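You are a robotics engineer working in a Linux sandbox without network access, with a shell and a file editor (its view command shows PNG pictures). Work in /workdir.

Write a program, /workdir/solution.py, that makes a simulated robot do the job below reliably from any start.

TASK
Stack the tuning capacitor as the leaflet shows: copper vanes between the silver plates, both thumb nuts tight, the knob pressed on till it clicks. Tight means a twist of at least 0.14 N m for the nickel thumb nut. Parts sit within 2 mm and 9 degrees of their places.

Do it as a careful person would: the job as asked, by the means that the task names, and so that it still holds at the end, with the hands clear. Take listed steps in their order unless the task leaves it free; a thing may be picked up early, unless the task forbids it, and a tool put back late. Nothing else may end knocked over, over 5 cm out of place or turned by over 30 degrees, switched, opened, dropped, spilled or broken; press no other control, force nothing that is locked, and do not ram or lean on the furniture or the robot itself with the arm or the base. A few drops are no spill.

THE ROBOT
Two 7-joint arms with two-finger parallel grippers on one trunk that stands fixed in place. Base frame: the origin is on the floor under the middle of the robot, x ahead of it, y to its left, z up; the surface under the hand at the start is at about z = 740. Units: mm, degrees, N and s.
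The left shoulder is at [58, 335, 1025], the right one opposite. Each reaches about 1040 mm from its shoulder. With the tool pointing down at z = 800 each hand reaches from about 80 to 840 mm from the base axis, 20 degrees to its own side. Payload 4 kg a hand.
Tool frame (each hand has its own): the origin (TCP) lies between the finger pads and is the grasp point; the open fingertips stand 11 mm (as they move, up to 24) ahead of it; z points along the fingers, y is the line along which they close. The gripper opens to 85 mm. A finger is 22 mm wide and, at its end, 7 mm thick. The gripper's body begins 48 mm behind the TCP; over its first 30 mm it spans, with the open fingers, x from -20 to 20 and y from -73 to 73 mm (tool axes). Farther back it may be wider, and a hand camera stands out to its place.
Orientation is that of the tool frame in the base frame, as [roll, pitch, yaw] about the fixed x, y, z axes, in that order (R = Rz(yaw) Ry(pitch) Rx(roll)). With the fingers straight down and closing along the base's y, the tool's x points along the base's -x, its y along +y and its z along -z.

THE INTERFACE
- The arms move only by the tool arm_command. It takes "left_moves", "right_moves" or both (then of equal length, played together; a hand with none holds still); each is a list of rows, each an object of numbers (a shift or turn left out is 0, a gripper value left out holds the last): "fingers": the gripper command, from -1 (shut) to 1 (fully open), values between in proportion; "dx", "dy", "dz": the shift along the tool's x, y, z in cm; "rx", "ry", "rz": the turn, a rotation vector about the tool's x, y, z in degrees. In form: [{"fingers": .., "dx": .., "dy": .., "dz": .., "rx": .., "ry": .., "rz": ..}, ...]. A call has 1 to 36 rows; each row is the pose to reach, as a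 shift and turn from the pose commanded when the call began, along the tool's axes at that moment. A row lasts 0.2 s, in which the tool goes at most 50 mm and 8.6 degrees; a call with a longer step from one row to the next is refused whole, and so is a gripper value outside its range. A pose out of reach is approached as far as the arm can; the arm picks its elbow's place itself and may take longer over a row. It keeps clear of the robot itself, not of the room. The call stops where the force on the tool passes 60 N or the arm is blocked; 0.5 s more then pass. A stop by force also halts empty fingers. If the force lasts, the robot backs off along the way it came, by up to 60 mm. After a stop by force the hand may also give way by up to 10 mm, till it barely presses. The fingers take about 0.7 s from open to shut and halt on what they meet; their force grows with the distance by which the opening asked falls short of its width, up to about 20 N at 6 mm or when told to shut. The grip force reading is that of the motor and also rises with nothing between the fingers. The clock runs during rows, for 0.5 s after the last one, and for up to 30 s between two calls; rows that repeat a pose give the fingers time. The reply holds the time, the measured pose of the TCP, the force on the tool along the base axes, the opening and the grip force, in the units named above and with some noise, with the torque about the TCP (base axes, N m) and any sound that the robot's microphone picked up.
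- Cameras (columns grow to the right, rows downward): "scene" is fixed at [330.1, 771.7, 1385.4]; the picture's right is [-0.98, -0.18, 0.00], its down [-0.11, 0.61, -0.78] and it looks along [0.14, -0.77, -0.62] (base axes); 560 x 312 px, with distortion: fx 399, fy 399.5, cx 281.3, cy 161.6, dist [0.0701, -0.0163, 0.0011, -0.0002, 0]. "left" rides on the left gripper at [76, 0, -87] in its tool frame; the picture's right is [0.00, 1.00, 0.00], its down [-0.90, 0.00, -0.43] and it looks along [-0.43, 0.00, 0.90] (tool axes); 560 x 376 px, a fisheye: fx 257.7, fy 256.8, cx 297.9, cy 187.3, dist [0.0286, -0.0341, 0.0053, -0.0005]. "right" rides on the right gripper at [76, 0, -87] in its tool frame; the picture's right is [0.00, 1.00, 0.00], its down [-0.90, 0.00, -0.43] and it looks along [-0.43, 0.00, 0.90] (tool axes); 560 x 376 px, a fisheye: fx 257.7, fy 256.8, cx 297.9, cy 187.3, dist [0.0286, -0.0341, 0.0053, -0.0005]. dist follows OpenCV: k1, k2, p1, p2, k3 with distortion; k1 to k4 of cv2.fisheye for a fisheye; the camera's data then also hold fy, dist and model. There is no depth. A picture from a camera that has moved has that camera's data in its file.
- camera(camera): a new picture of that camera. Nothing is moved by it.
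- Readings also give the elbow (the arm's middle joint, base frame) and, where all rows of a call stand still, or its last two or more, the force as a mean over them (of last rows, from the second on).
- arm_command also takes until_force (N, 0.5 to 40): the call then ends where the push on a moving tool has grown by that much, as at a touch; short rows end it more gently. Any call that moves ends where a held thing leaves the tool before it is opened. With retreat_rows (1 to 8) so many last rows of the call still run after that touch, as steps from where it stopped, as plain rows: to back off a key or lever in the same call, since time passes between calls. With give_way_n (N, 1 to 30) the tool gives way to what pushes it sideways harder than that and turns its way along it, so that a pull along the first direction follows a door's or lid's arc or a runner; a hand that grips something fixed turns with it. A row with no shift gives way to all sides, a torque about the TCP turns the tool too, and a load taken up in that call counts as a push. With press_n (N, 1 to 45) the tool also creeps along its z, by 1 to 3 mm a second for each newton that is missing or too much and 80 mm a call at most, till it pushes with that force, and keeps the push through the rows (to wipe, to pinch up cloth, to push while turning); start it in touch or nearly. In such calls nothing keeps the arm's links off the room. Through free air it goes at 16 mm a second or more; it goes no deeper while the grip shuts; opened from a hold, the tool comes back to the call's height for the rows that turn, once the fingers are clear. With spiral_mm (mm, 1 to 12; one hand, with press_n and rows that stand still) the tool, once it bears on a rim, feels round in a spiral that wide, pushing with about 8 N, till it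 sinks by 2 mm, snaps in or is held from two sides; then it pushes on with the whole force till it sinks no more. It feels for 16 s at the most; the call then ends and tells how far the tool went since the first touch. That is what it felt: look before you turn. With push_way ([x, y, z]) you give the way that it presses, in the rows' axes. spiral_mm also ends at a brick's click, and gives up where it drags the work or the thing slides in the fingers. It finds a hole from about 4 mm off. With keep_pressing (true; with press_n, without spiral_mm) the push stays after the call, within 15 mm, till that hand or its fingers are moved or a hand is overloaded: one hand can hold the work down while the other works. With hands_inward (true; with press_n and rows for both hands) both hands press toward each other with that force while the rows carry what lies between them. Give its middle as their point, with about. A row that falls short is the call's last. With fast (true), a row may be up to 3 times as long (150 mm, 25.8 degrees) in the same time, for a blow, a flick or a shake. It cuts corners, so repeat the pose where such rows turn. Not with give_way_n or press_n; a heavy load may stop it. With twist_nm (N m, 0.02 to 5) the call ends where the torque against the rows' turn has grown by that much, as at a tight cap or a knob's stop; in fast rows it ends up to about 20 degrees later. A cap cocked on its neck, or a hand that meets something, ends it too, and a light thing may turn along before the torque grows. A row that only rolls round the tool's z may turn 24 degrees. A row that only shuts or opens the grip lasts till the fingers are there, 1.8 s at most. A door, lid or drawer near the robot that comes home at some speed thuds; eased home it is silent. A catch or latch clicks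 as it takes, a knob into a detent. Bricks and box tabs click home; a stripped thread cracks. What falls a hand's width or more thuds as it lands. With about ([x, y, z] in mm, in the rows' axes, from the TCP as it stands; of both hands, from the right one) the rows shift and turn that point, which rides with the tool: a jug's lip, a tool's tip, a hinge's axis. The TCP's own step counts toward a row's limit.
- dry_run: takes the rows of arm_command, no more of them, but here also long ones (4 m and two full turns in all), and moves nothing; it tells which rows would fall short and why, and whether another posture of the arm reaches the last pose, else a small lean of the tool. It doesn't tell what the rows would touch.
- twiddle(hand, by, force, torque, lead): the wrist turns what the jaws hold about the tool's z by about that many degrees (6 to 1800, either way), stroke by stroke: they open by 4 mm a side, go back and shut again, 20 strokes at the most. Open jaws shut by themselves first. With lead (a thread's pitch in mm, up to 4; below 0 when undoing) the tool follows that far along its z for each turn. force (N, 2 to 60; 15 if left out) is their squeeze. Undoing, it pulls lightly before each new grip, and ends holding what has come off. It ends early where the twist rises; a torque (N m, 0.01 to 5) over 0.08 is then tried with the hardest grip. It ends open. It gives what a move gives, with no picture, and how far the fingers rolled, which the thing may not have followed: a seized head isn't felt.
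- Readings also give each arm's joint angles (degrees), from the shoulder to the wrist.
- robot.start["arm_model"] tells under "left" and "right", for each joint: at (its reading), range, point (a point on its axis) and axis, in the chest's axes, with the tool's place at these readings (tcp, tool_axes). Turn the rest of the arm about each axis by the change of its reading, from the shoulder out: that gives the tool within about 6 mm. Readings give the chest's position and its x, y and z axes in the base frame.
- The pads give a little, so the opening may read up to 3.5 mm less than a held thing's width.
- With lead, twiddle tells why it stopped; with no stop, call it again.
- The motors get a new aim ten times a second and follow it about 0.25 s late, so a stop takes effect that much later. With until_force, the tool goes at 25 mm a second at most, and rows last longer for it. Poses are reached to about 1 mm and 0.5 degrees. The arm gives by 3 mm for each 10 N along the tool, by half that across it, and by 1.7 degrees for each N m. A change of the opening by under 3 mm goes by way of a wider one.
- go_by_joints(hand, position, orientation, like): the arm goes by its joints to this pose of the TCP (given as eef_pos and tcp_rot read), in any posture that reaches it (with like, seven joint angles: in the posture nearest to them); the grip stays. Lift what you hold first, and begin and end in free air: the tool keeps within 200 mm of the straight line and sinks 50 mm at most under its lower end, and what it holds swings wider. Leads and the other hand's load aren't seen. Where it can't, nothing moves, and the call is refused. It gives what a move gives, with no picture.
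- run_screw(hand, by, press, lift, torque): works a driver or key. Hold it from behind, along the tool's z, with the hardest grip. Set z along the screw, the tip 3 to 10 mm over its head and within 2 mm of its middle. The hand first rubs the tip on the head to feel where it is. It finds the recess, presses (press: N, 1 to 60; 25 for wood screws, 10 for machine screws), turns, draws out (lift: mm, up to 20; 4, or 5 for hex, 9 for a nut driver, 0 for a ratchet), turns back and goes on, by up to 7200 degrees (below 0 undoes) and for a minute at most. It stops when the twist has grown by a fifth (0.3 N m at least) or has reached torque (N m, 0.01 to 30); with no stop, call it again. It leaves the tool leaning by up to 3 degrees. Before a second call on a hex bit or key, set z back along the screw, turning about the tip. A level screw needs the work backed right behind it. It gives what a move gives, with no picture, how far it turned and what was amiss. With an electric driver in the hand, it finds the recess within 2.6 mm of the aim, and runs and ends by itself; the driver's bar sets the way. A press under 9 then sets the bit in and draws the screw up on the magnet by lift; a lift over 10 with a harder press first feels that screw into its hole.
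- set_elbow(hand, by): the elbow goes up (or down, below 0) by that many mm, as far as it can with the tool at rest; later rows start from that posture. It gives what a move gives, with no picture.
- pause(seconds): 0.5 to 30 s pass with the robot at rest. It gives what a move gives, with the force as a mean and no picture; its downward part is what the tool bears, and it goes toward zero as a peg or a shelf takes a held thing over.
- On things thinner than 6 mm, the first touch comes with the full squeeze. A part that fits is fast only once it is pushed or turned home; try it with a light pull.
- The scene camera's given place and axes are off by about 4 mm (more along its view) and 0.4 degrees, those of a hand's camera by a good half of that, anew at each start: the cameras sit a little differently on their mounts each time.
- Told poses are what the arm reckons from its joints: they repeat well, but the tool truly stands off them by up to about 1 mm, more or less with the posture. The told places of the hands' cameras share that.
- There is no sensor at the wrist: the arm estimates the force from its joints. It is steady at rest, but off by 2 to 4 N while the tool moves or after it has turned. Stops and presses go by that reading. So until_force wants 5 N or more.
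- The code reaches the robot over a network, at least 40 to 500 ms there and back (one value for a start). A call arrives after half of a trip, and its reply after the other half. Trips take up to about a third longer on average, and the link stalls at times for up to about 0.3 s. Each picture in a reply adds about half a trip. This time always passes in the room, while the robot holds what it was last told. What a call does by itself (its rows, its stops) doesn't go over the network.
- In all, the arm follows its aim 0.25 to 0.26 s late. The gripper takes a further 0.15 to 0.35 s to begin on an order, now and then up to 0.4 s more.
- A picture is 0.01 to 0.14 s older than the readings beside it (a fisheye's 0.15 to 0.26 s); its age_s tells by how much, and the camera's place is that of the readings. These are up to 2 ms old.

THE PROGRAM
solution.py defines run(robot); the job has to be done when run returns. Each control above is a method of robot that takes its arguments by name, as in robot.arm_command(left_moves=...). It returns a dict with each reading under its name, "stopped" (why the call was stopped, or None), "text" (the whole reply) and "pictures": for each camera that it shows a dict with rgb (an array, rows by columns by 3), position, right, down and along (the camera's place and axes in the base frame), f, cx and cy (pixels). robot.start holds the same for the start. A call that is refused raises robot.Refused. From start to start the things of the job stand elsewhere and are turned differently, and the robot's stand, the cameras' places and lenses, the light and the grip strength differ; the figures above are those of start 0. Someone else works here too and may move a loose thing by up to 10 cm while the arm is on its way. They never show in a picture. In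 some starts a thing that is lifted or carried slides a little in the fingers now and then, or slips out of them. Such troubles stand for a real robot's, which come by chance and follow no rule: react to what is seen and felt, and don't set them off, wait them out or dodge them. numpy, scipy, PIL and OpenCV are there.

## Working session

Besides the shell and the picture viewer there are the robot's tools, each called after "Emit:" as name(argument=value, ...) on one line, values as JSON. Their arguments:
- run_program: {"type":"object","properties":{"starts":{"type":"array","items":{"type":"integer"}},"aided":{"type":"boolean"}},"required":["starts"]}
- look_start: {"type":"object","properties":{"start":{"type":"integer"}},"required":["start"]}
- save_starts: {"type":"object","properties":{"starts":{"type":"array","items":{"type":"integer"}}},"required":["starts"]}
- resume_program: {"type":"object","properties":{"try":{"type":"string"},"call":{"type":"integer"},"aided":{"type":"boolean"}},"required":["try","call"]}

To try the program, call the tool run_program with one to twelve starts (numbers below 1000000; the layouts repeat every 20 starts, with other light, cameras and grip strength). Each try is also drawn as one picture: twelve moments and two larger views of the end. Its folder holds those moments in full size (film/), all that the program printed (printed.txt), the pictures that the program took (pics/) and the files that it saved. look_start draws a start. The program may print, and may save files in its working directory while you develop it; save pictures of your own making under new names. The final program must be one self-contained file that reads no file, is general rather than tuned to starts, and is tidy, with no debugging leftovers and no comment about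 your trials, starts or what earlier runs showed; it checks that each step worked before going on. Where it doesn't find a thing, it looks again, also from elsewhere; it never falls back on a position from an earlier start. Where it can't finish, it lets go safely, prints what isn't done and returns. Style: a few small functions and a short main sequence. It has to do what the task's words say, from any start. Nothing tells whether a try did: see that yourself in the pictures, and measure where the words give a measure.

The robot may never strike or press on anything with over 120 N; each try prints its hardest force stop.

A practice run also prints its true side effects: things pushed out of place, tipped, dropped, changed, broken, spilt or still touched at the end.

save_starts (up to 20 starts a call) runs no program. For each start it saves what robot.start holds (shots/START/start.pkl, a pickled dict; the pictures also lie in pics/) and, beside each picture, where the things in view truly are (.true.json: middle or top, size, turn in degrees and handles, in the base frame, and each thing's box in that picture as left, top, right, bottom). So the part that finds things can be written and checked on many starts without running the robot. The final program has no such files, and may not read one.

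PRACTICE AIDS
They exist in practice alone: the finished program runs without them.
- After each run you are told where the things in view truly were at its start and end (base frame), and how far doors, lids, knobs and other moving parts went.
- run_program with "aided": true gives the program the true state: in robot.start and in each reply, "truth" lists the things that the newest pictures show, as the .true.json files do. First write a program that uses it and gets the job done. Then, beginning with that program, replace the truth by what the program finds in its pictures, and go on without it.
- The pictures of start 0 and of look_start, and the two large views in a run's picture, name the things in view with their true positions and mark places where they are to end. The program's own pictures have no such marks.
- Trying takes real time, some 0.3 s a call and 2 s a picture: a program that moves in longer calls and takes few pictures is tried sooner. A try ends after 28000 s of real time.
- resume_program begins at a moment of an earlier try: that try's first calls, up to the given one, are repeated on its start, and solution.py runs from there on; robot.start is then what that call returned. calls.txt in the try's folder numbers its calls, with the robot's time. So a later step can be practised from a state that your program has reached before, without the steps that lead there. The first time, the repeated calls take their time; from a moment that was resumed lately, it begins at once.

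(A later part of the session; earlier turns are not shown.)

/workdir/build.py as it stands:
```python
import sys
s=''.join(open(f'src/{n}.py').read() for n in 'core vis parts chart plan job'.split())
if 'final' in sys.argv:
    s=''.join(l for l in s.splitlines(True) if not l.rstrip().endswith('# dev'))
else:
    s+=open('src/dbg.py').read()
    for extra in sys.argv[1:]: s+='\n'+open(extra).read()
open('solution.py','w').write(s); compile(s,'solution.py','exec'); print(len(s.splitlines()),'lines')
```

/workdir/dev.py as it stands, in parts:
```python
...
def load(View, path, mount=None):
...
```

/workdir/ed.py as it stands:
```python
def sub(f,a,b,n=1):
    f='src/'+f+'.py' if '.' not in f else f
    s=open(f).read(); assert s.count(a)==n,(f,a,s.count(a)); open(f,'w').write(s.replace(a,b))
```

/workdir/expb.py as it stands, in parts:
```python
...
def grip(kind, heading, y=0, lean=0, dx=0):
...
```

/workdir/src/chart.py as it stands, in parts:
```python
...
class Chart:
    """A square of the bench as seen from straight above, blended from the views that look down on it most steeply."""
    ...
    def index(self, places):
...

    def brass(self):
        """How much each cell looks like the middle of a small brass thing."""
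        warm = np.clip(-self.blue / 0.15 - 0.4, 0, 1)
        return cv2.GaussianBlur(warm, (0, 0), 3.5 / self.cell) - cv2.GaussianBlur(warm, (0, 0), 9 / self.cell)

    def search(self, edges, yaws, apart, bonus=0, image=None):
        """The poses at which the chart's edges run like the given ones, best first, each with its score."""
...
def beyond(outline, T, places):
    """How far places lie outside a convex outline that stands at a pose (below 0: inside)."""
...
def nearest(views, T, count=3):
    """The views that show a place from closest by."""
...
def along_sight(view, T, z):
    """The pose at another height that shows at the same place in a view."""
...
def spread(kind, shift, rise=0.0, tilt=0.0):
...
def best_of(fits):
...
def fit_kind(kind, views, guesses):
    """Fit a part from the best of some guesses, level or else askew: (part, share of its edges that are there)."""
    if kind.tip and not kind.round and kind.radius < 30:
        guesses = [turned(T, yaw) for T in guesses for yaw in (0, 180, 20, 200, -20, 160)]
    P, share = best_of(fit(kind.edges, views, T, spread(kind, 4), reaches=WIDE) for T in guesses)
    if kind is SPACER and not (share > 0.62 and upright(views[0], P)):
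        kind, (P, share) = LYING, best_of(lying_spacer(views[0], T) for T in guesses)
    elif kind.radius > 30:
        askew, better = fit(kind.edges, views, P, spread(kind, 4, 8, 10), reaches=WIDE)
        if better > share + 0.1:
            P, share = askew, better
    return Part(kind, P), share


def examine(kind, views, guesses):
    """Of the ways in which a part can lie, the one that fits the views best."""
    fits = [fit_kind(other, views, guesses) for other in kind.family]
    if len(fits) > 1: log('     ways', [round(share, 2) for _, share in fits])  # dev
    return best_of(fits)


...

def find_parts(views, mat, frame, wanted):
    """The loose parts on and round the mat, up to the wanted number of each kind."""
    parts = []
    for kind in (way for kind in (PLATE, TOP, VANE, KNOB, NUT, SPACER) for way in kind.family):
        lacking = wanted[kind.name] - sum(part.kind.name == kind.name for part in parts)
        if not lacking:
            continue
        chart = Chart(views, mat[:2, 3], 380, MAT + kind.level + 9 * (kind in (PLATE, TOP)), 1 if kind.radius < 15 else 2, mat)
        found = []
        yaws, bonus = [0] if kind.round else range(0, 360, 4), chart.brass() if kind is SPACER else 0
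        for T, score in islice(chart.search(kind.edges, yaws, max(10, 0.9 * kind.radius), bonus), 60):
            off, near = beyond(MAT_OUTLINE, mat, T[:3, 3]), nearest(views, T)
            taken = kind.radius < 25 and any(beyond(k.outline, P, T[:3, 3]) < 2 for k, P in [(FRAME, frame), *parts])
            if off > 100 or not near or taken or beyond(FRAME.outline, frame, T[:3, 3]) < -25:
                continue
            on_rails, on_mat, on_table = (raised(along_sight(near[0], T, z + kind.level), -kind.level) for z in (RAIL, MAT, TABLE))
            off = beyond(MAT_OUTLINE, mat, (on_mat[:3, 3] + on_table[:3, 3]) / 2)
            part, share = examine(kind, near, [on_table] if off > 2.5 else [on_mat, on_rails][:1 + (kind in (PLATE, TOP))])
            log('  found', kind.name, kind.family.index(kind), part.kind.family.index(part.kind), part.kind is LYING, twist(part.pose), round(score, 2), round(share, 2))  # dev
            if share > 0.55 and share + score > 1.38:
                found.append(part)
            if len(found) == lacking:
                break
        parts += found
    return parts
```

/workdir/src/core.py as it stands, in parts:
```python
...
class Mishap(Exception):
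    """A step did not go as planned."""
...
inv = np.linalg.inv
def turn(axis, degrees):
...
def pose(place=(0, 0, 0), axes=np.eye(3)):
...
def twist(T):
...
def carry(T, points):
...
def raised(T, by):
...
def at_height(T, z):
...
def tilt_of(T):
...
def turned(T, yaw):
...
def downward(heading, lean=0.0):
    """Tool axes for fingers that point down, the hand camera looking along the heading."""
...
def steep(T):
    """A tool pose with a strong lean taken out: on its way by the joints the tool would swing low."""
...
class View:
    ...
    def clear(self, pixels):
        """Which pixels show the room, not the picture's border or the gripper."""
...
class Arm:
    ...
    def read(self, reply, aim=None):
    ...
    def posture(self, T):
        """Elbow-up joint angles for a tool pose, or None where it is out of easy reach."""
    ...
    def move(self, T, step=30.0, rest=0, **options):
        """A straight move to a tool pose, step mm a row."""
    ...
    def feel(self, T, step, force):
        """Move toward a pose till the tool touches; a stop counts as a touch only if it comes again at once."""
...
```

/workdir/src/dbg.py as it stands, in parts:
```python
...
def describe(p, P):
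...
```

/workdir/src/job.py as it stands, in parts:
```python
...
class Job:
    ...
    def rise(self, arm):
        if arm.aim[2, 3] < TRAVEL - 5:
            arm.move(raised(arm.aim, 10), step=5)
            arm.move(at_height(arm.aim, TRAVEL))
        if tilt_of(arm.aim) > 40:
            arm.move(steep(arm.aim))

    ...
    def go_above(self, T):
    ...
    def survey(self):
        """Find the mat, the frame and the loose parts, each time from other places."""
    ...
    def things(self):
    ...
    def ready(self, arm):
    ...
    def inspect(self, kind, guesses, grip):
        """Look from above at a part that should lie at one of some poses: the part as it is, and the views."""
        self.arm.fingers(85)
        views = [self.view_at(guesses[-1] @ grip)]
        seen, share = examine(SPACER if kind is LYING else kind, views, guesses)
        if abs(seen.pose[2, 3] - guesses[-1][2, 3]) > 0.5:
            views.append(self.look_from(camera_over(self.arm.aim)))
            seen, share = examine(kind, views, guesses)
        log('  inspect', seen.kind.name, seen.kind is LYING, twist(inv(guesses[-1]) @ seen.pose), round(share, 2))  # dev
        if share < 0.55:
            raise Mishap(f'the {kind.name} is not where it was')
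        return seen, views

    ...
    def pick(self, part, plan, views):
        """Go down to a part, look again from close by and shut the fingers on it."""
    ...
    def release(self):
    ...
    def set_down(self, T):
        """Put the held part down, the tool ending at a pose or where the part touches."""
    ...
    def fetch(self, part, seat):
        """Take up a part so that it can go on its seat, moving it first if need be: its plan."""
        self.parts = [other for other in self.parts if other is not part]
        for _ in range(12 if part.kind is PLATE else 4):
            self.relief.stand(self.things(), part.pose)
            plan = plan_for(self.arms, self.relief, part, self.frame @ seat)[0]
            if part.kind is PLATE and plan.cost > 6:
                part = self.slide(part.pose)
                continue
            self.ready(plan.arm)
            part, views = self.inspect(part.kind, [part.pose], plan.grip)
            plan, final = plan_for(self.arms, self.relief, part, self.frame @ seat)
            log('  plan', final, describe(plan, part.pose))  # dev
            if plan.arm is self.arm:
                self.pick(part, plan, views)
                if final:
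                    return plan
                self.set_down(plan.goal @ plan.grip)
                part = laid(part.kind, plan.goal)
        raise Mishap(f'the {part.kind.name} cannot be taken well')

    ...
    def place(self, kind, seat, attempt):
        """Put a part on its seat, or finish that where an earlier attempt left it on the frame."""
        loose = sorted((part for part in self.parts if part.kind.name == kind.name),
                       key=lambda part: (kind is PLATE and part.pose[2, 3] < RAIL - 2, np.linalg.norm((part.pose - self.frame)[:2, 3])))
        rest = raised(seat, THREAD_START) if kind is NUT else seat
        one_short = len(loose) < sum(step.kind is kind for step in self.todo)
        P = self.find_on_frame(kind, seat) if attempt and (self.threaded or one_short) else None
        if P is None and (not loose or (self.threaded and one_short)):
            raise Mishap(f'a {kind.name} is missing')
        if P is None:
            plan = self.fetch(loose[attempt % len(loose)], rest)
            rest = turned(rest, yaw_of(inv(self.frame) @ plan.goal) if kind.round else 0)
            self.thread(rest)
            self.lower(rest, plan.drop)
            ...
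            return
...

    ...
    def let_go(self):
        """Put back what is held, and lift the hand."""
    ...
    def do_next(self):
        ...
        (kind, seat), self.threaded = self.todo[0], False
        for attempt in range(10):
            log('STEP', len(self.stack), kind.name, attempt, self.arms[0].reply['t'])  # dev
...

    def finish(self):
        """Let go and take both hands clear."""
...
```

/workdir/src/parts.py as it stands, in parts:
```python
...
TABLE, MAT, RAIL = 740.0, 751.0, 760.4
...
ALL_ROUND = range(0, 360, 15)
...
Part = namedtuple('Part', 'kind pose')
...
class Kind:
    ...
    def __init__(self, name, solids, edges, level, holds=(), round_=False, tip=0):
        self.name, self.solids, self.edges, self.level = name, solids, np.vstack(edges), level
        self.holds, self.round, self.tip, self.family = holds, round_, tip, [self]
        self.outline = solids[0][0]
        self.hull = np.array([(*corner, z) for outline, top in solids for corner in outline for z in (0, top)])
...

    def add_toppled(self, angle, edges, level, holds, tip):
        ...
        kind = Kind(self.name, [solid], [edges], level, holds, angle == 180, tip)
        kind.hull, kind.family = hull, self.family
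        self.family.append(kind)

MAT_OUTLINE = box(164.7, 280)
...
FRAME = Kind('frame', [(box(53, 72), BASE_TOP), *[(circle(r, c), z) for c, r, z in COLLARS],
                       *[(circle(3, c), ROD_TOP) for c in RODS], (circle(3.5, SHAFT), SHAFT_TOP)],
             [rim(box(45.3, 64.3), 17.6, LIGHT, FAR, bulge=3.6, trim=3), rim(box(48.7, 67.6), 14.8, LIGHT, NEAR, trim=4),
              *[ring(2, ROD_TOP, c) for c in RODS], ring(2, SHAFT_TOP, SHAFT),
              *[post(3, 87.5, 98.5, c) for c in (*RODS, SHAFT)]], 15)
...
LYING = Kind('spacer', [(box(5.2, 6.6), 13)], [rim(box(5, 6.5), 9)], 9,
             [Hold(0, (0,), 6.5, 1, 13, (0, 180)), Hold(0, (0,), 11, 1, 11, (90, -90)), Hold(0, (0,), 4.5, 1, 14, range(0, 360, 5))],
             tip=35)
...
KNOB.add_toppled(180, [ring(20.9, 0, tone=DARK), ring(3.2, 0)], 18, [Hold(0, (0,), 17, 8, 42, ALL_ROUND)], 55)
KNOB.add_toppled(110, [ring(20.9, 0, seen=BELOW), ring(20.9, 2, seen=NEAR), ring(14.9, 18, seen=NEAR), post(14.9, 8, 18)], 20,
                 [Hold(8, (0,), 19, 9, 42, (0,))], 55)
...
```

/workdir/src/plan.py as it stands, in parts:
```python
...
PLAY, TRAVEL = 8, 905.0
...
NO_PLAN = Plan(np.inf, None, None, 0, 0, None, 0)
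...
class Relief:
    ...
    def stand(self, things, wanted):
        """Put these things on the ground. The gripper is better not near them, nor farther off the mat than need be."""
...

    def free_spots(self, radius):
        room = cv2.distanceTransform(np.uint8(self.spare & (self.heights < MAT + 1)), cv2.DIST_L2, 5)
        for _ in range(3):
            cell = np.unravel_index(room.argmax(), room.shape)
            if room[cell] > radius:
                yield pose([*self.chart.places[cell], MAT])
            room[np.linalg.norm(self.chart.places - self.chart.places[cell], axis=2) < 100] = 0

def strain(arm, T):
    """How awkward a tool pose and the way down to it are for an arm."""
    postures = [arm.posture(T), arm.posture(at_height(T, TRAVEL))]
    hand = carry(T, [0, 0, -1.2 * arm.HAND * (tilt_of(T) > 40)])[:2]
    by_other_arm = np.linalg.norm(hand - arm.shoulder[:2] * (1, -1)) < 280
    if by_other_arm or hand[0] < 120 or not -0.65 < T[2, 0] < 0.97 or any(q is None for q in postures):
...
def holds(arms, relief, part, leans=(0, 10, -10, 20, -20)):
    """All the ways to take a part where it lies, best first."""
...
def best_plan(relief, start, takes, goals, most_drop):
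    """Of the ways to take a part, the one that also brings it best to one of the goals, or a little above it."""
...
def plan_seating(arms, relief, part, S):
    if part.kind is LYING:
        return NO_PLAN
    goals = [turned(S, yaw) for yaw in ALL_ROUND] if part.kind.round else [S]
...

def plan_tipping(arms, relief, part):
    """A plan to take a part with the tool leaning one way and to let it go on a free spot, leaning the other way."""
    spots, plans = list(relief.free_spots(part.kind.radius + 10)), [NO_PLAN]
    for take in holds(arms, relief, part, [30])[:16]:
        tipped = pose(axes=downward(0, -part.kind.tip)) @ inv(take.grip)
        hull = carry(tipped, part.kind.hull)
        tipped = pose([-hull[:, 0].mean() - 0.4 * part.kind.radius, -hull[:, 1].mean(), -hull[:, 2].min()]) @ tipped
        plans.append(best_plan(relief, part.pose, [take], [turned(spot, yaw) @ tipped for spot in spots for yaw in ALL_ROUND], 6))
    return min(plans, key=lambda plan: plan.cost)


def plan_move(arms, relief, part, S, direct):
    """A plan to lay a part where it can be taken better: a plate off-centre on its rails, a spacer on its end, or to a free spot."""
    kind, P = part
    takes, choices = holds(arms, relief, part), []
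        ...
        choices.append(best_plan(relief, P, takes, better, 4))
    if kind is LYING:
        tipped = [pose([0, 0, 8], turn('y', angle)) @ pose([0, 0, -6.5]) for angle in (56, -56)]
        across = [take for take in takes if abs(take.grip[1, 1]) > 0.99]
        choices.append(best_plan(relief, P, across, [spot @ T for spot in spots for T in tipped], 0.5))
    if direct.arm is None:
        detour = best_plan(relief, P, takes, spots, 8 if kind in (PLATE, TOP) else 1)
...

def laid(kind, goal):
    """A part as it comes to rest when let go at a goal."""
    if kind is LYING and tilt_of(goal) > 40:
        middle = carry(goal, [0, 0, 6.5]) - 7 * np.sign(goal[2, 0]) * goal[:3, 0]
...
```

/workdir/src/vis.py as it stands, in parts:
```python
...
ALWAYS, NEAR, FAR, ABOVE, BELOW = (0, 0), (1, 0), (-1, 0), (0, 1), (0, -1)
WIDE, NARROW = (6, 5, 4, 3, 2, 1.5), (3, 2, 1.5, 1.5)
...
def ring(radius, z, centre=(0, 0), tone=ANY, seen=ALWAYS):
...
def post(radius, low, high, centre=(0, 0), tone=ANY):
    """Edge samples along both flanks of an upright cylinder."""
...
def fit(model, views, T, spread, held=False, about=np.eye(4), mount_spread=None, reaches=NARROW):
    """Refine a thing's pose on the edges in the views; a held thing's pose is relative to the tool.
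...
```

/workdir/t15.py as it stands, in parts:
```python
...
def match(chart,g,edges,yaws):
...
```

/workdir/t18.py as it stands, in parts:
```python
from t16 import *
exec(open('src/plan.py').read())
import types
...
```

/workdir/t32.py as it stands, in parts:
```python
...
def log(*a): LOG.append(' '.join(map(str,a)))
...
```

View /workdir/v/s.png

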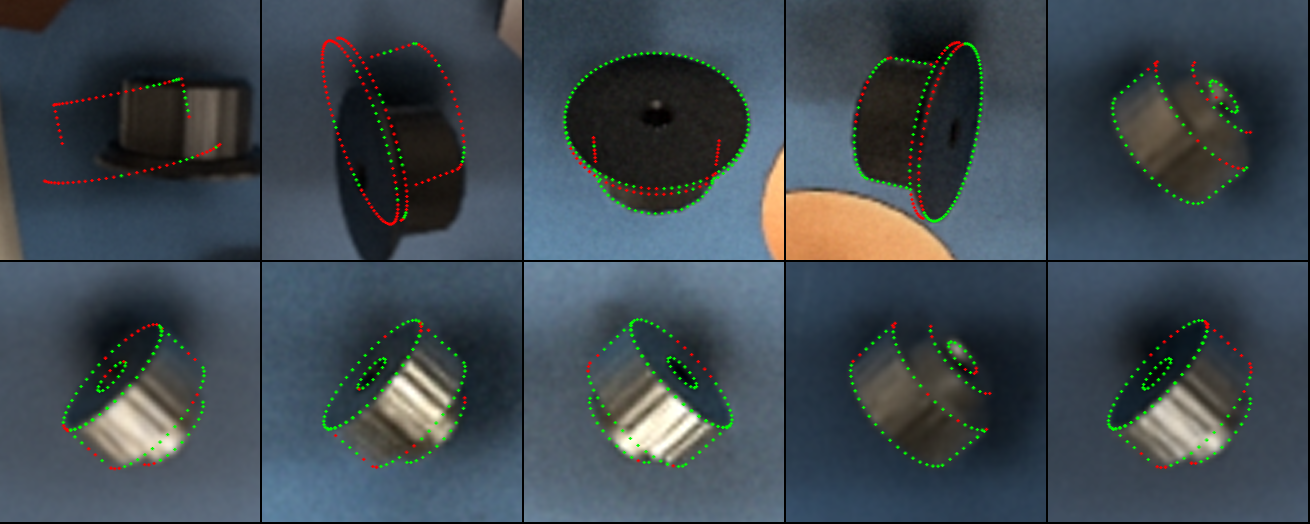

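```bash
cd /workdir && python - <<'E'
from ed import sub
sub('parts','''        self.holds, self.round, self.tip, self.family = holds, round_, tip, [self]
''','''        self.holds, self.round, self.tip, self.family, self.on_rim = holds, round_, tip, [self], False
''')
sub('parts','kind.hull, kind.family = hull, self.family','kind.hull, kind.family, kind.on_rim = hull, self.family, angle < 135')
sub('parts','[ring(20.9, 0, seen=BELOW), ring(20.9, 2, seen=NEAR), ring(14.9, 18, seen=NEAR), post(14.9, 8, 18)]','[ring(20.9, 0.3), ring(14.9, 18, seen=NEAR), post(14.9, 10, 18)]')
sub('chart','''    def brass(self):
        """How much each cell looks like the middle of a small brass thing."""
        warm = np.clip(-self.blue / 0.15 - 0.4, 0, 1)
        return cv2.GaussianBlur(warm, (0, 0), 3.5 / self.cell) - cv2.GaussianBlur(warm, (0, 0), 9 / self.cell)
''','''    def lumps(self, radius, blue):
        """How much each cell looks like the middle of a lone thing of that radius that is less blue than given."""
        warm = np.clip((blue - self.blue) / 0.15, 0, 1)
        inner, outer = (cv2.GaussianBlur(warm, (0, 0), share * radius / self.cell) for share in (0.53, 1.36))
        return inner - outer
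''')
sub('chart','''    if kind.tip and not kind.round and kind.radius < 30:
        guesses = [turned(T, yaw) for T in guesses for yaw in (0, 180, 20, 200, -20, 160)]
''','''    if kind.on_rim:
        rough = [fit(kind.edges, views, turned(guesses[-1], yaw), [5, 5, 0, 0, 0, 15], reaches=(10, 8, 6, 4, 2)) for yaw in range(0, 360, 30)]
        guesses = [T for T, _ in sorted(rough, key=lambda fitted: -fitted[1])[:3]]
''')
s=open('src/chart.py').read()
s=s[:s.index('def find_parts')]+'''def candidates(kind, views, mat):
    """The places on and round the mat that look like a part, best first, each with its score."""
    chart = Chart(views, mat[:2, 3], 380, MAT + kind.level + 9 * (kind in (PLATE, TOP)), 1 if kind.radius < 15 else 2, mat)
    bonus = chart.lumps(kind.radius, -0.06) if kind is SPACER else 0
    if kind.on_rim:
        bonus = chart.lumps(0.8 * kind.radius, np.median(chart.blue[chart.off_mat < 0]) - 0.03) - (chart.off_mat > 0)
    return islice(chart.search(kind.edges, [0] if kind.round else range(0, 360, 4), max(10, 0.9 * kind.radius), bonus), 60)


def find_parts(views, mat, frame, wanted):
    """The loose parts on and round the mat, up to the wanted number of each name."""
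    parts = []
    for kind in (way for kind in (PLATE, TOP, VANE, KNOB, NUT, SPACER) for way in kind.family):
        namesakes = [P for k, P in parts if k.name == kind.name]
        for T, score in candidates(kind, views, mat) if len(namesakes) < wanted[kind.name] else ():
            off, near = beyond(MAT_OUTLINE, mat, T[:3, 3]), nearest(views, T)
            taken = kind.radius < 30 and any(beyond(k.outline, P, T[:3, 3]) < 2 for k, P in [(FRAME, frame), *parts])
            if off > 100 or not near or taken or beyond(FRAME.outline, frame, T[:3, 3]) < -25:
                continue
            on_rails, on_mat, on_table = (raised(along_sight(near[0], T, z + kind.level), -kind.level) for z in (RAIL, MAT, TABLE))
            off = beyond(MAT_OUTLINE, mat, (on_mat[:3, 3] + on_table[:3, 3]) / 2)
            part, share = examine(kind, near, [on_table] if off > 2.5 else [on_mat, on_rails][:1 + (kind in (PLATE, TOP))])
            log('  found', kind.name, kind.family.index(kind), part.kind.family.index(part.kind), part.kind is LYING, twist(part.pose), round(score, 2), round(share, 2))  # dev
            plain = share > 0.55 and share + score > 1.38 or share > 0.64 and off < 0 and kind is not SPACER
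            if plain and all(np.linalg.norm((part.pose - P)[:2, 3]) > 8 for P in namesakes):
                parts.append(part)
                namesakes.append(part.pose)
            if len(namesakes) == wanted[kind.name]:
                break
    return parts
'''
open('src/chart.py','w').write(s)
sub('chart','fits = [fit_kind(other, views, guesses) for other in kind.family]','fits = [fit_kind(way, views, guesses) for way in kind.family if not way.on_rim or guesses[0][2, 3] > MAT - 5]')
E
python t32.py abcdefgh 0.6 | cut -c1-260
```

```text
== 027_start75 [('copper vane', 0, [311.0, -170.0, 751.0], 0), ('copper vane', 0, [395.0, -168.0, 751.0], -3), ('copper vane', 1, [431.0, -205.0, 751.0], 157)] 4
copper vane 0 0 [ 310.51 -170.17 751. 0. 0. 0.18] 0.75 0.92  [0.92, 0.82]
copper vane 0 0 [ 395.22 -167.55 751. 0. 0. -2.64] 0.53 0.77  [0.77, 0.41]
copper vane 0 1 [ 431.49 -205.22 751. 0. 0. 156.74] 0.46 0.84  [0.56, 0.84]
== 029_start10 [('copper vane', 0, [585.0, -170.0, 751.0], 0), ('copper vane', 0, [498.0, -170.0, 751.0], 0), ('copper vane', 1, [443.0, -28.0, 751.0], -96)] 3
copper vane 0 0 [ 585.43 -170.49 751. 0. 0. -0.06] 0.79 0.91  [0.91, 0.69]
copper vane 0 0 [ 497.76 -170.16 751. 0. 0. -0.35] 0.74 0.95  [0.95, 0.82]
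copper vane 0 1 [443. -28. 751. -0. -0. -95.83] 0.63 0.99  [0.4, 0.99]
== 028_start2 [('knob', 2, [548.0, 177.0, 751.0], 87), ('thumb nut', 1, [433.0, 207.0, 751.0], 0), ('thumb nut', 2, [335.0, 164.0, 751.0], -136)] 5
knob 0 2 [548.13 177.47 751. 0. 0. 87.29] 0.72 0.83  [0.38, 0.39, 0.83]
thumb nut 0 1 [433.37 206.7 751. 0. 0. 0. ] 0.95 0.83  [0.65, 0.83, 0.58]
thumb nut 0 2 [ 334.83 163.57 751. -0. -0. -136.31] 0.55 0.83  [0.44, 0.38, 0.83]
== 028_start3 [('knob', 2, [559.0, -150.0, 751.0], -91), ('thumb nut', 0, [373.0, 9.0, 751.0], 0), ('thumb nut', 2, [340.0, 72.0, 751.0], 135)] 4
knob 0 2 [ 559.19 -149.79 751. -0. -0. -91.24] 0.55 0.76  [0.45, 0.48, 0.76]
thumb nut 0 0 [372.71 9.18 751. 0. 0. 0. ] 0.96 0.84  [0.84, 0.46, 0.6]
thumb nut 0 2 [339.62 72.12 751. 0. 0. 135.1 ] 0.56 0.81  [0.51, 0.58, 0.81]
== 029_start6 [('thumb nut', 0, [404.0, -46.0, 751.0], 0), ('thumb nut', 2, [370.0, 173.0, 751.0], -135)] 5
thumb nut 0 0 [403.54 -46.41 751. 0. 0. 0. ] 0.97 0.82  [0.82, 0.45, 0.53]
thumb nut 0 2 [ 370.02 173.2 751. -0. -0. -134.74] 0.53 0.81  [0.42, 0.44, 0.81]
== 029_start9 [('copper vane', 0, [446.0, 243.0, 751.0], -176), ('copper vane', 0, [589.0, -68.0, 751.0], -1), ('copper vane', 0, [442.0, 132.0, 754.0], 34), ('knob', 2, [532.0, 333.0, 751.0], -180), ('thumb nut', 0, [418.0, 20.0, 751.0], 0), ('thumb nut', 0, 
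copper vane 0 0 [ 445.82 242.6 751. -0. -0. -176.22] 0.76 0.94  [0.94, 0.68]
copper vane 0 0 [588.65 -68.42 751. 0. 0. -0.56] 0.75 0.89  [0.89, 0.67]
copper vane 0 0 [442.19 131.73 753.91 6.38 -10.43 34.24] 0.72 0.9  [0.9, 0.77]
knob 0 2 [ 532.04 332.86 751. -0. -0. -179.99] 0.48 0.64  [0.29, 0.23, 0.64]
thumb nut 0 0 [417.63 20.35 751. 0. 0. 0. ] 0.95 0.83  [0.83, 0.4, 0.55]
thumb nut 0 0 [426.39 -22.21 751. 0. 0. 0. ] 0.94 0.87  [0.87, 0.45, 0.56]
== 027_start71 [('thumb nut', 0, [328.0, -45.0, 751.0], 0), ('thumb nut', 0, [314.0, -73.0, 751.0], 0)] 3
thumb nut 0 0 [328.3 -45.08 751. 0. 0. 0. ] 0.95 0.7  [0.7, 0.68, 0.54]
thumb nut 0 0 [314.22 -73.23 751. 0. 0. 0. ] 0.95 0.71  [0.71, 0.46, 0.54]
== 027_start71 [('thumb nut', 1, [329.0, -44.0, 751.0], 0)] 18
thumb nut 0 1 [329.45 -44.34 751. 0. 0. 0. ] 0.96 0.75  [0.68, 0.75, 0.58]
```

```bash
cd /workdir && cat > t34.py <<'E'
import glob,re,sys
from dev import *
def trace(a): pass
LOG=[]
def log(*a): LOG.append(a)
for f in 'core vis parts chart'.split(): exec(open('src/'+f+'.py').read())
# inspect views: shares of each way
for K in (NUT,KNOB,VANE,TOP):
  rows=[]
  for d in sorted(glob.glob('runs/027_*')):
    for l in open(d+'/log.txt'):
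        if l.startswith('STEP'): name=l
        m=re.match(r'\s+plan True \[\s*(\S+)\s+(\S+)\s+(\S+)\s*\].* v(\d+)',l)
        if m and K.name in name:
            x,y,z,n=map(float,m.groups()); n=int(n); V=[load(View,f'{d}/v{i:03d}.pkl') for i in (n,n+1)]
            T=pose([x,y,z])
            if not K.round:
                T=best_of(fit(K.edges,V[:1],turned(T,a),spread(K,4),reaches=WIDE) for a in range(0,360,10))[0]
            r=[]
            for vs in (V[:1],V,V[1:]): LOG.clear(); examine(K,vs,[T]); r.append(LOG[-1][1])
            rows.append((d[-2:],n,r))
            if K is VANE and len(rows)>8: break
    if K is VANE and len(rows)>8: break
  print(K.name)
  A=np.array([[x[0]-max(x[1:]) for x in r[2]] for r in rows]); print(' up',np.sort(A[A[:,2]>0],0)[:4].T.tolist() and np.sort(A[A[:,2]>0],0)[:4].T); print(' other',A[A[:,2]<=0].T,[r[:2] for r,a in zip(rows,A) if a[2]<=0])
E
python t34.py
```

```text
thumb nut
 up [[0.19 0.21 0.24 0.26]
 [0.24 0.29 0.29 0.3 ]
 [0.08 0.22 0.23 0.24]]
 other [[-0.12 -0.12 -0.08 -0.1  -0.15 -0.21 -0.18 -0.11 -0.19]
 [-0.32 -0.26 -0.29 -0.27 -0.34 -0.38 -0.33 -0.27 -0.33]
 [-0.48 -0.22 -0.43 -0.36 -0.5  -0.58 -0.45 -0.52 -0.55]] [('71', 170), ('71', 179), ('71', 188), ('71', 202), ('71', 211), ('71', 220), ('71', 229), ('71', 238), ('71', 247)]
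knob
 up [[0.17 0.25 0.25 0.28]
 [0.25 0.27 0.31 0.32]
 [0.21 0.27 0.29 0.33]]
 other [] []
copper vane
 up [[0.11 0.16 0.17 0.2 ]
 [0.29 0.29 0.32 0.35]
 [0.23 0.28 0.29 0.29]]
 other [] []
top plate
 up [[0.04 0.06 0.07 0.08]
 [0.04 0.07 0.08 0.08]
 [0.06 0.23 0.25 0.25]]
 other [[ 0.21  0.17]
 [ 0.04 -0.02]
 [-0.02  0.  ]] [('71', 138), ('76', 145)]
```

```bash
cd /workdir && python - <<'E'
from ed import sub
sub('chart','P, share = askew, better\n','P, share = askew, better - 0.05\n')
sub('plan','''    def free_spots(self, radius):''','''    def free_spots(self, radius, count=3):''')
sub('plan','''        for _ in range(3):
            cell = np.unravel''','''        for _ in range(count):
            cell = np.unravel''')
sub('plan','axis=2) < 100] = 0','axis=2) < 300 / count] = 0')
sub('plan','''    postures = [arm.posture(T), arm.posture(at_height(T, TRAVEL))]
    hand = carry(T, [0, 0, -1.2 * arm.HAND * (tilt_of(T) > 40)])[:2]
''','''    above, hand = at_height(T, TRAVEL), T[:2, 3]
    postures = [arm.posture(T), arm.posture(above)]
    if tilt_of(T) > 40:
        postures, hand = postures + [arm.posture(steep(above))], carry(T, [0, 0, -1.2 * arm.HAND])[:2]
''')
s=open('src/plan.py').read()
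a,b=s.index('def plan_tipping'),s.index('def plan_move')
s=s[:a]+'''def plan_tipping(arms, relief, part):
    """A plan to take a part with the tool leaning one way and to let it go on a free spot, leaning the other way."""
    kind, best = part.kind, NO_PLAN
    spots = [turned(spot, yaw) for spot in relief.free_spots(0.7 * kind.radius + 10, 8) for yaw in ALL_ROUND]
    for take in holds(arms, relief, part, [30])[:40]:
        tipped = pose(axes=downward(0, -kind.tip)) @ inv(take.grip)
        hull = carry(tipped, kind.hull)
        tipped = pose([-hull[:, 0].mean() - 0.4 * kind.radius, -hull[:, 1].mean(), -hull[:, 2].min()]) @ tipped
        if take.cost + 1 < best.cost:
            best = min(best, best_plan(relief, part.pose, [take], [spot @ tipped for spot in spots], 6), key=lambda plan: plan.cost)
    return best


'''+s[b:]
s=s[:s.index('\n\ndef laid')]
open('src/plan.py','w').write(s)
sub('plan','''    if kind is LYING:
        tipped = [pose([0, 0, 8], turn('y', angle)) @ pose([0, 0, -6.5]) for angle in (56, -56)]
        across = [take for take in takes if abs(take.grip[1, 1]) > 0.99]
        choices.append(best_plan(relief, P, across, [spot @ T for spot in spots for T in tipped], 0.5))
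''','''    if kind.tip:
        choices.append(plan_tipping(arms, relief, part))
''')
sub('plan','''    if part.kind is LYING:
        return NO_PLAN''','''    if part.kind.tip:
        return NO_PLAN''')
sub('plan','''"""A plan to lay a part where it can be taken better: a plate off-centre on its rails, a spacer on its end, or to a free spot."""''',
'''"""A plan to lay a part so that it can be taken better: off-centre on its rails, the right way up, or on a free spot."""''')
sub('plan','''    for take in holds(arms, relief, part, [30])[:40]:
''','''    for take in [take for take in holds(arms, relief, part, [30]) if kind is not LYING or abs(take.grip[1, 1]) > 0.99][:40]:
''')
sub('job','''                part = laid(part.kind, plan.goal)
''','''                if tilt_of(plan.goal) > 40:
                    raise Mishap(f'the {part.kind.name} lay wrongly and had to be tipped over')
                part = Part(part.kind, plan.goal)
''')
sub('job','''        if arm.aim[2, 3] < TRAVEL - 5:
            arm.move(raised(arm.aim, 10), step=5)
''','''        if arm.aim[2, 3] < TRAVEL - 5:
            arm.move(raised(arm.aim, 10) @ pose([0, 0, -45 * (tilt_of(arm.aim) > 40)]), step=5)
''')
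sub('job','key=lambda part: (kind is PLATE and part.pose[2, 3] < RAIL - 2, np','key=lambda part: (part.kind.tip + (kind is PLATE and part.pose[2, 3] < RAIL - 2),\n                                         np')
sub('job','for attempt in range(10):','for attempt in range(12):')
sub('job',"log('  inspect', seen.kind.name, seen.kind is LYING,","log('  inspect', seen.kind.name, seen.kind.tip,")
E
cat > x_turn.py <<'E'
def run(robot):
    """Dev: topple parts, then right them with the program's own means."""
    job = Job(robot)
    job.stack, job.todo = job.todo[:STACKED], job.todo[STACKED:]
    job.survey()
    rng = np.random.default_rng(int(robot.start['pictures']['left']['f'] * 100))
    for kind, tip, high in TRIALS:
        seat = next(s.pose for s in job.todo if s.kind is kind)
        tipped = False
        for attempt in range(8):
            mine = [p for p in job.parts if p.kind.name == kind.name]
            odd = [p for p in mine if p.kind.tip]
            print(kind.name, len(mine), [(p.kind.family.index(p.kind), p.pose[:3, 3].round().tolist()) for p in odd], end=' ')
            try:
                if odd:
                    tipped = True
                    log('STEP', STACKED, kind.name, attempt, job.arm.reply['t'])
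                    job.fetch(odd[0], seat)
                elif tipped or not mine:
                    print('DONE' if len(mine) == sum(s.kind is kind for s in job.todo) else 'LOST'); break
                else:
                    part = mine[rng.integers(len(mine))]
                    job.parts = [o for o in job.parts if o is not part]
                    job.relief.stand(job.things(), part.pose)
                    old, kind.tip = kind.holds, tip
                    if kind is VANE: kind.holds = [old[0]._replace(headings=(0, 20, -20, 40, -40))]
                    try: plan = plan_tipping(job.arms, job.relief, part)
                    finally: kind.holds, kind.tip = old, 0
                    log('topple', kind.name, describe(plan, part.pose))
                    job.ready(plan.arm)
                    seen, views = job.inspect(kind, [part.pose], plan.grip)
                    job.pick(seen, plan, views)
                    T = plan.goal @ plan.grip
                    if high: job.go_above(T); job.arm.feel(raised(T, high), 5, 10); job.release()
                    else: job.set_down(T)
                    print('toppled')
            except Mishap as e:
                print('MISHAP', e); log('MISHAP', e)
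                if attempt > 1 and 'cannot take' in str(e) and not odd: break
            job.let_go(); job.survey()
    job.finish()
E
cat > x_c1.py <<'E'
STACKED, TRIALS = 0, [(VANE, 75, 0), (VANE, 75, 0)]
E
python build.py x_turn.py x_c1.py; python t18.py odd 6 2>&1 | tail -5 | cut -c1-200
```

```text
1362 lines
Traceback (most recent call last):
  File "/workdir/t18.py", line 25, in <module>
    part=laid(part.kind,p.goal)
         ^^^^
NameError: name 'laid' is not defined
```

Emit:
run_program(starts=[10,13])

```text
start 10: the program ran to its end; ended at 1283 s after 681 calls; force stops 0; side effects: none; picture: runs/030_start10/film.png
truly, at the start (base frame, mm): capacitor frame middle [556.0, 35.0, 802.0], turned -90.0 degrees; fixed plate middle [425.0, 230.0, 761.0], turned -90.0 degrees; brass spacer middle [726.0, 85.0, 745.0], turned 89.0 degrees; brass spacer middle [377.0, 280.0, 756.0], turned 127.0 degrees; copper moving vane middle [405.0, -154.0, 757.0], turned 92.0 degrees; fixed plate middle [495.0, 230.0, 761.0], turned -90.0 degrees; brass spacer middle [341.0, 95.0, 745.0], turned -62.0 degrees; brass spacer middle [408.0, 41.0, 756.0], turned 57.0 degrees; copper moving vane middle [514.0, -170.0, 757.0], turned -90.0 degrees; fixed plate middle [565.0, 230.0, 761.0], turned -90.0 degrees; brass spacer middle [343.0, 309.0, 745.0], turned 88.0 degrees; brass spacer middle [731.0, -107.0, 746.0], turned -11.0 degrees; copper moving vane middle [602.0, -170.0, 757.0], turned -90.0 degrees; fixed plate middle [635.0, 230.0, 761.0], turned -90.0 degrees; brass spacer middle [384.0, 213.0, 756.0], turned -174.0 degrees; brass spacer middle [444.0, 117.0, 756.0], turned -33.0 degrees
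truly, at the end (base frame, mm): capacitor frame middle [556.0, 35.0, 802.0], turned -90.0 degrees; fixed plate middle [425.0, 230.0, 761.0], turned -90.0 degrees; brass spacer middle [726.0, 85.0, 745.0], turned 89.0 degrees; brass spacer middle [377.0, 280.0, 756.0], turned 127.0 degrees; copper moving vane middle [405.0, -154.0, 757.0], turned 92.0 degrees; fixed plate middle [495.0, 230.0, 761.0], turned -90.0 degrees; brass spacer middle [341.0, 95.0, 745.0], turned -62.0 degrees; brass spacer middle [357.0, 6.0, 746.0], turned -89.0 degrees; copper moving vane middle [514.0, -170.0, 757.0], turned -90.0 degrees; fixed plate middle [565.0, 230.0, 761.0], turned -90.0 degrees; brass spacer middle [343.0, 309.0, 745.0], turned 88.0 degrees; brass spacer middle [731.0, -107.0, 746.0], turned -11.0 degrees; copper moving vane middle [426.0, 27.0, 755.0], turned -32.0 degrees; fixed plate middle [635.0, 230.0, 761.0], turned -90.0 degrees; brass spacer middle [384.0, 213.0, 756.0], turned -174.0 degrees; brass spacer middle [444.0, 117.0, 756.0], turned -33.0 degrees
copper vane 3 [] toppled
copper vane 3 [(1, [447.0, 50.0, 751.0])] MISHAP the fingers did not take the copper vane
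copper vane 3 [(1, [440.0, 54.0, 751.0])] MISHAP the fingers did not take the copper vane
copper vane 3 [(1, [432.0, 56.0, 751.0])] MISHAP the fingers did not take the copper vane
copper vane 3 [(1, [424.0, 57.0, 751.0])] MISHAP the fingers did not take the copper vane
copper vane 3 [(1, [417.0, 57.0, 751.0])] MISHAP the fingers did not take the copper vane
copper vane 3 [(1, [410.0, 56.0, 751.0])] MISHAP the fingers did not take the copper vane
copper vane 3 [(1, [404.0, 53.0, 751.0])] MISHAP the fingers did not take the copper vane
copper vane 3 [(1, [411.0, 53.0, 751.0])] MISHAP the fingers did not take the copper vane
copper vane 3 [(1, [418.0, 52.0, 751.0])] MISHAP the fingers did not take the copper vane
copper vane 3 [(1, [426.0, 50.0, 751.0])] MISHAP the fingers did not take the copper vane
copper vane 3 [(1, [434.0, 46.0, 751.0])] MISHAP the fingers did not take the copper vane
copper vane 3 [(1, [439.0, 42.0, 751.0])] MISHAP the fingers did not take the copper vane
copper vane 3 [(1, [444.0, 37.0, 751.0])] MISHAP the fingers did not take the copper vane
copper vane 3 [(1, [449.0, 31.0, 751.0])] MISHAP the fingers did not take the copper vane
copper vane 3 [(1, [441.0, 36.0, 751.0])] MISHAP the fingers did not take the copper vane

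start 13: the program ran to its end; ended at 752 s after 414 calls; force stops 0; side effects: none; picture: runs/030_start13/film.png
truly, at the start (base frame, mm): capacitor frame middle [381.0, 80.0, 802.0], turned 93.0 degrees; fixed plate middle [325.0, 280.0, 761.0], turned -90.0 degrees; brass spacer middle [483.0, 130.0, 756.0], turned 103.0 degrees; brass spacer middle [257.0, 169.0, 745.0], turned -118.0 degrees; copper moving vane middle [333.0, -118.0, 757.0], turned 60.0 degrees; fixed plate middle [395.0, 280.0, 761.0], turned -90.0 degrees; brass spacer middle [551.0, -4.0, 756.0], turned 6.0 degrees; brass spacer middle [274.0, 354.0, 756.0], turned 62.0 degrees; copper moving vane middle [414.0, -120.0, 757.0], turned -90.0 degrees; fixed plate middle [465.0, 280.0, 761.0], turned -90.0 degrees; brass spacer middle [259.0, -46.0, 745.0], turned -2.0 degrees; brass spacer middle [410.0, -31.0, 756.0], turned 106.0 degrees; copper moving vane middle [502.0, -120.0, 757.0], turned -90.0 degrees; fixed plate middle [535.0, 280.0, 761.0], turned -90.0 degrees; brass spacer middle [489.0, 198.0, 756.0], turned 5.0 degrees; brass spacer middle [236.0, -151.0, 745.0], turned -168.0 degrees
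truly, at the end (base frame, mm): capacitor frame middle [381.0, 80.0, 802.0], turned 93.0 degrees; fixed plate middle [325.0, 280.0, 761.0], turned -90.0 degrees; brass spacer middle [483.0, 130.0, 756.0], turned 103.0 degrees; brass spacer middle [257.0, 169.0, 745.0], turned -118.0 degrees; copper moving vane middle [333.0, -118.0, 757.0], turned 60.0 degrees; fixed plate middle [395.0, 280.0, 761.0], turned -90.0 degrees; brass spacer middle [551.0, -4.0, 756.0], turned 6.0 degrees; brass spacer middle [274.0, 354.0, 756.0], turned 62.0 degrees; copper moving vane middle [414.0, -120.0, 757.0], turned -90.0 degrees; fixed plate middle [465.0, 280.0, 761.0], turned -90.0 degrees; brass spacer middle [410.0, -31.0, 756.0], turned 106.0 degrees; copper moving vane middle [478.0, 2.0, 755.0], turned -23.0 degrees; fixed plate middle [535.0, 280.0, 761.0], turned -90.0 degrees; brass spacer middle [489.0, 198.0, 756.0], turned 5.0 degrees; brass spacer middle [236.0, -151.0, 745.0], turned -168.0 degrees; top plate middle [567.0, 98.0, 762.0], turned 49.0 degrees
copper vane 3 [] toppled
copper vane 3 [(1, [484.0, 16.0, 751.0])] MISHAP a part lies where the fingers cannot take it
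copper vane 3 [(1, [484.0, 16.0, 750.0])] MISHAP a part lies where the fingers cannot take it
copper vane 3 [(1, [484.0, 16.0, 750.0])] MISHAP a part lies where the fingers cannot take it
copper vane 3 [(1, [484.0, 16.0, 750.0])] MISHAP a part lies where the fingers cannot take it
copper vane 3 [(1, [484.0, 15.0, 750.0])] MISHAP a part lies where the fingers cannot take it
copper vane 3 [(1, [484.0, 16.0, 751.0])] MISHAP a part lies where the fingers cannot take it
copper vane 3 [(1, [484.0, 15.0, 750.0])] MISHAP a part lies where the fingers cannot take it
copper vane 3 [(1, [484.0, 16.0, 750.0])] MISHAP a part lies where the fingers cannot take it
copper vane 3 [(1, [484.0, 16.0, 750.0])] MISHAP a part lies where the fingers cannot take it
copper vane 3 [(1, [484.0, 15.0, 750.0])] MISHAP a part lies where the fingers cannot take it
copper vane 3 [(1, [484.0, 16.0, 751.0])] MISHAP a part lies where the fingers cannot take it
copper vane 3 [(1, [484.0, 16.0, 750.0])] MISHAP a part lies where the fingers cannot take it
copper vane 3 [(1, [484.0, 16.0, 750.0])] MISHAP a part lies where the fingers cannot take it
copper vane 3 [(1, [484.0, 16.0, 751.0])] MISHAP a part lies where the fingers cannot take it
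copper vane 3 [(1, [484.0, 16.0, 750.0])] MISHAP a part lies where the fingers cannot take it
```

```bash
cd /workdir && grep -n -m1 -A22 "^STEP" runs/030_start10/trace.txt | cut -c1-170; grep -B1 "did not take" runs/030_start10/trace.txt | grep -o " w [0-9.]*" | tr '\n' ' '; python - <<'E'
from dev import *
def trace(a): pass
for f in 'core vis parts chart'.split(): exec(open('src/'+f+'.py').read())
K=VANE.family[1]; h=K.hull
for th in (0,15,30,40):
    u=np.array([np.cos(np.radians(th)),np.sin(np.radians(th)),0]); v=np.array([-u[1],u[0],0]); i=(h@u).argmax()
    print(th,'front',(h@u).max().round(1),'v',(h@v)[i].round(1),'z',h[i,2].round(1),h[i^1,2].round(1), 'hold uv',np.array([10,7.5,0])@u,np.array([10,7.5,0])@v)
print(h[48:54],h[54::8])
E
```

```text
147:STEP 0 copper vane 1 168.3
148-      . 175.8 l [570.5 247.4 929.8] w 85.2 F [2.3 3.3 2.2]  
149-      . 178.0 l [440.8  38.2 905.2] w 85.2 F [5.  3.7 1.5]  
150-      . 179.2 l [441.3  38.4 905.1] w 85.2 F [4.2 3.6 1.4]  
151-      view 23
152-     ways [0.49, 1.0]
153-  inspect copper vane 75 [-0.16 -0.08  0.    0.    0.   -0.14] 1.0
154-  plan False [447.  50. 751.] l c8.1 w60 ov2.1 at[10.  8.] h171/l-10>h130/l-10 drop0.0 v23
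155-      . 180.2 l [441.5  38.3 905.1] w 85.2 F [4.5 3.6 1.1]  
156-      . 181.4 l [441.5  38.3 905.1] w 68.0 F [4.4 3.5 1.3]  
157-      . 186.4 l [442.   38.6 797.1] w 68.0 F [-0.4 -0.3  0.8]  
158-      . 187.5 l [442.   38.5 797.4] w 68.0 F [-0.4  0.1  0.2]  
159-      view 24
160-  near [ 0.07  0.12  0.67  0.    0.   -0.  ] 0.8
161-      . 188.8 l [441.7  38.1 786. ] w 68.0 F [-1.3  0.5  1.3]  
162-      . 190.8 l [441.2  38.6 772.3] w 68.0 F [-0.1 -0.7  0.6]  
163-      . 192.6 l [441.3  38.2 773.5] w 52.0 F [-1.  -1.   1.8]  
164-MISHAP the fingers did not take the copper vane
165-      . 194.3 l [441.4  38.1 772.7] w 61.6 F [ 0.7 -1.   0. ]  
166-      . 195.5 l [441.   38.6 782.7] w 61.6 F [ 1.1 -1.5 -2.2]  
167-      . 197.0 l [441.2  38.1 904.8] w 61.6 F [-0.7 -1.8 -2. ]  
168-      . 198.2 l [441.2  38.1 904.9] w 85.2 F [-1.1 -1.  -1.1]  
169-      . 200.3 l [ 493.4    4.  1060.1] w 85.2 F [ 0.3  0.2 -2.8]  
 w 52.0  w 52.0  w 52.0  w 52.4  w 52.4  w 52.4  w 52.4  w 52.4  w 52.4  w 52.0  w 52.8  w 52.4  w 52.4  w 52.4  w 52.0 0 front 41.9 v -0.0 z 1.7 0.0 hold uv 10.0 7.5
15 front 42.0 v 0.0 z 2.1 0.4 hold uv 11.600401101159589 4.656253246142805
30 front 42.2 v -0.0 z 3.4 1.6 hold uv 12.410254037844387 1.4951905283832911
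40 front 42.2 v 3.4 z 5.3 3.6 hold uv 12.481351503838825 -0.6825427734730574
[[  1.68 -42.1   14.03]
 [  1.15 -42.1   12.31]
 [ -7.02  -8.    16.69]
 [ -7.55  -8.    14.97]
 [ -7.02   8.    16.69]
 [ -7.55   8.    14.97]] [[10.77 -0.   11.25]
 [ 8.85 -5.84 11.84]
 [ 3.91 -9.21 13.35]
 [-1.97 -8.7  15.15]
 [-6.31 -4.52 16.47]
 [-7.28  1.56 16.77]
 [-4.47  6.99 15.91]
 [ 0.93  9.47 14.26]
 [ 6.65  7.95 12.51]
 [10.27  3.08 11.4 ]]
```

```bash
cd /workdir && awk 'NR>=84 && NR<=104' runs/030_start10/calls.txt | cut -c1-70 | tr '\n' ';'; grep -B22 -m1 "^STEP" runs/030_start10/trace.txt | grep -v "found\|ways" | head -5; grep -A32 -m1 "^topple" runs/030_start10/trace.txt | tail -22 | cut -c1-130
```

```text
84 178.0 s go_by_joints;85 179.2 s arm_command;86 179.2 s camera;87 180.2 s go_by_joints;88 181.4 s arm_command;89 186.4 s arm_command;90 187.5 s arm_command;91 187.6 s camera;92 188.8 s arm_command;93 190.8 s arm_command;94 192.6 s arm_command;95 194.3 s arm_command;96 195.5 s arm_command;97 197.0 s arm_command;98 198.2 s arm_command;99 200.3 s go_by_joints;100 201.5 s arm_command;101 201.6 s camera;102 205.3 s go_by_joints;103 206.4 s arm_command;104 206.5 s camera;     brassy 0.2 0.97 0.77
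STEP 0 copper vane 1 168.3
      view 14
  near [-0.21  0.15  0.45  0.    0.    0.05] 0.96
      . 109.1 l [ 579.6 -172.2  794.7] w 27.1 F [-0.4  0.5  0.9]  
      . 111.3 l [ 580.4 -171.8  781. ] w 27.1 F [-0.5 -1.3 -1.5]  
      . 112.5 l [ 580.2 -171.9  780.7] w 18.8 F [-0.3 -0.9 -1.7]  
      view 15
  held [ 0.12  0.49  0.01 -0.    0.   -0.07] 0.95 width 18.8 28.5
      . 113.5 l [ 579.8 -171.9  791.6] w 18.8 F [-1.1 -0.7 -2.9]  
      . 115.0 l [ 580.1 -171.9  904.1] w 18.8 F [ 0.1 -1.6 -2.7]  
      . 118.0 l [461.8  75.2 905.1] w 18.8 F [ 1.5 -0.4 -2.9]  
      . 120.8 l [462.8  75.3 904.9] w 18.8 F [-0.3 -0.2 -3.9]  
      . 125.5 l [462.3  74.8 803.3] w 18.8 F [-1.2 -2.2  0.5]  
      . 127.6 l [462.2  74.8 790.6] w 18.8 F [ 0.7 -0.3  1.5]  
      . 128.9 l [462.3  74.9 790.4] w 28.1 F [ 0.4 -0.1 -0.6]  
      . 131.5 l [492.5 105.3 811.5] w 27.6 F [-1.9 -0.1 -1.8]  
      . 132.9 l [492.8 106.3 905. ] w 27.6 F [ 0.8  0.5 -1.7]  
      . 135.6 l [493.2 105.6 905.5] w 27.6 F [0.7 1.5 0.4]  
      . 137.2 l [493.  105.8 905.2] w 85.2 F [ 1.7  0.7 -0.5]  
      . 145.4 l [ 404.7  127.1 1059.8] w 85.2 F [3.5 3.8 1.5]  
      . 146.5 l [ 404.8  127.1 1059.6] w 85.2 F [3.7 4.2 1.7]  
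      view 16
      . 149.7 l [350.7 248.1 930.1] w 85.2 F [3.6 1.9 3.7]  
```

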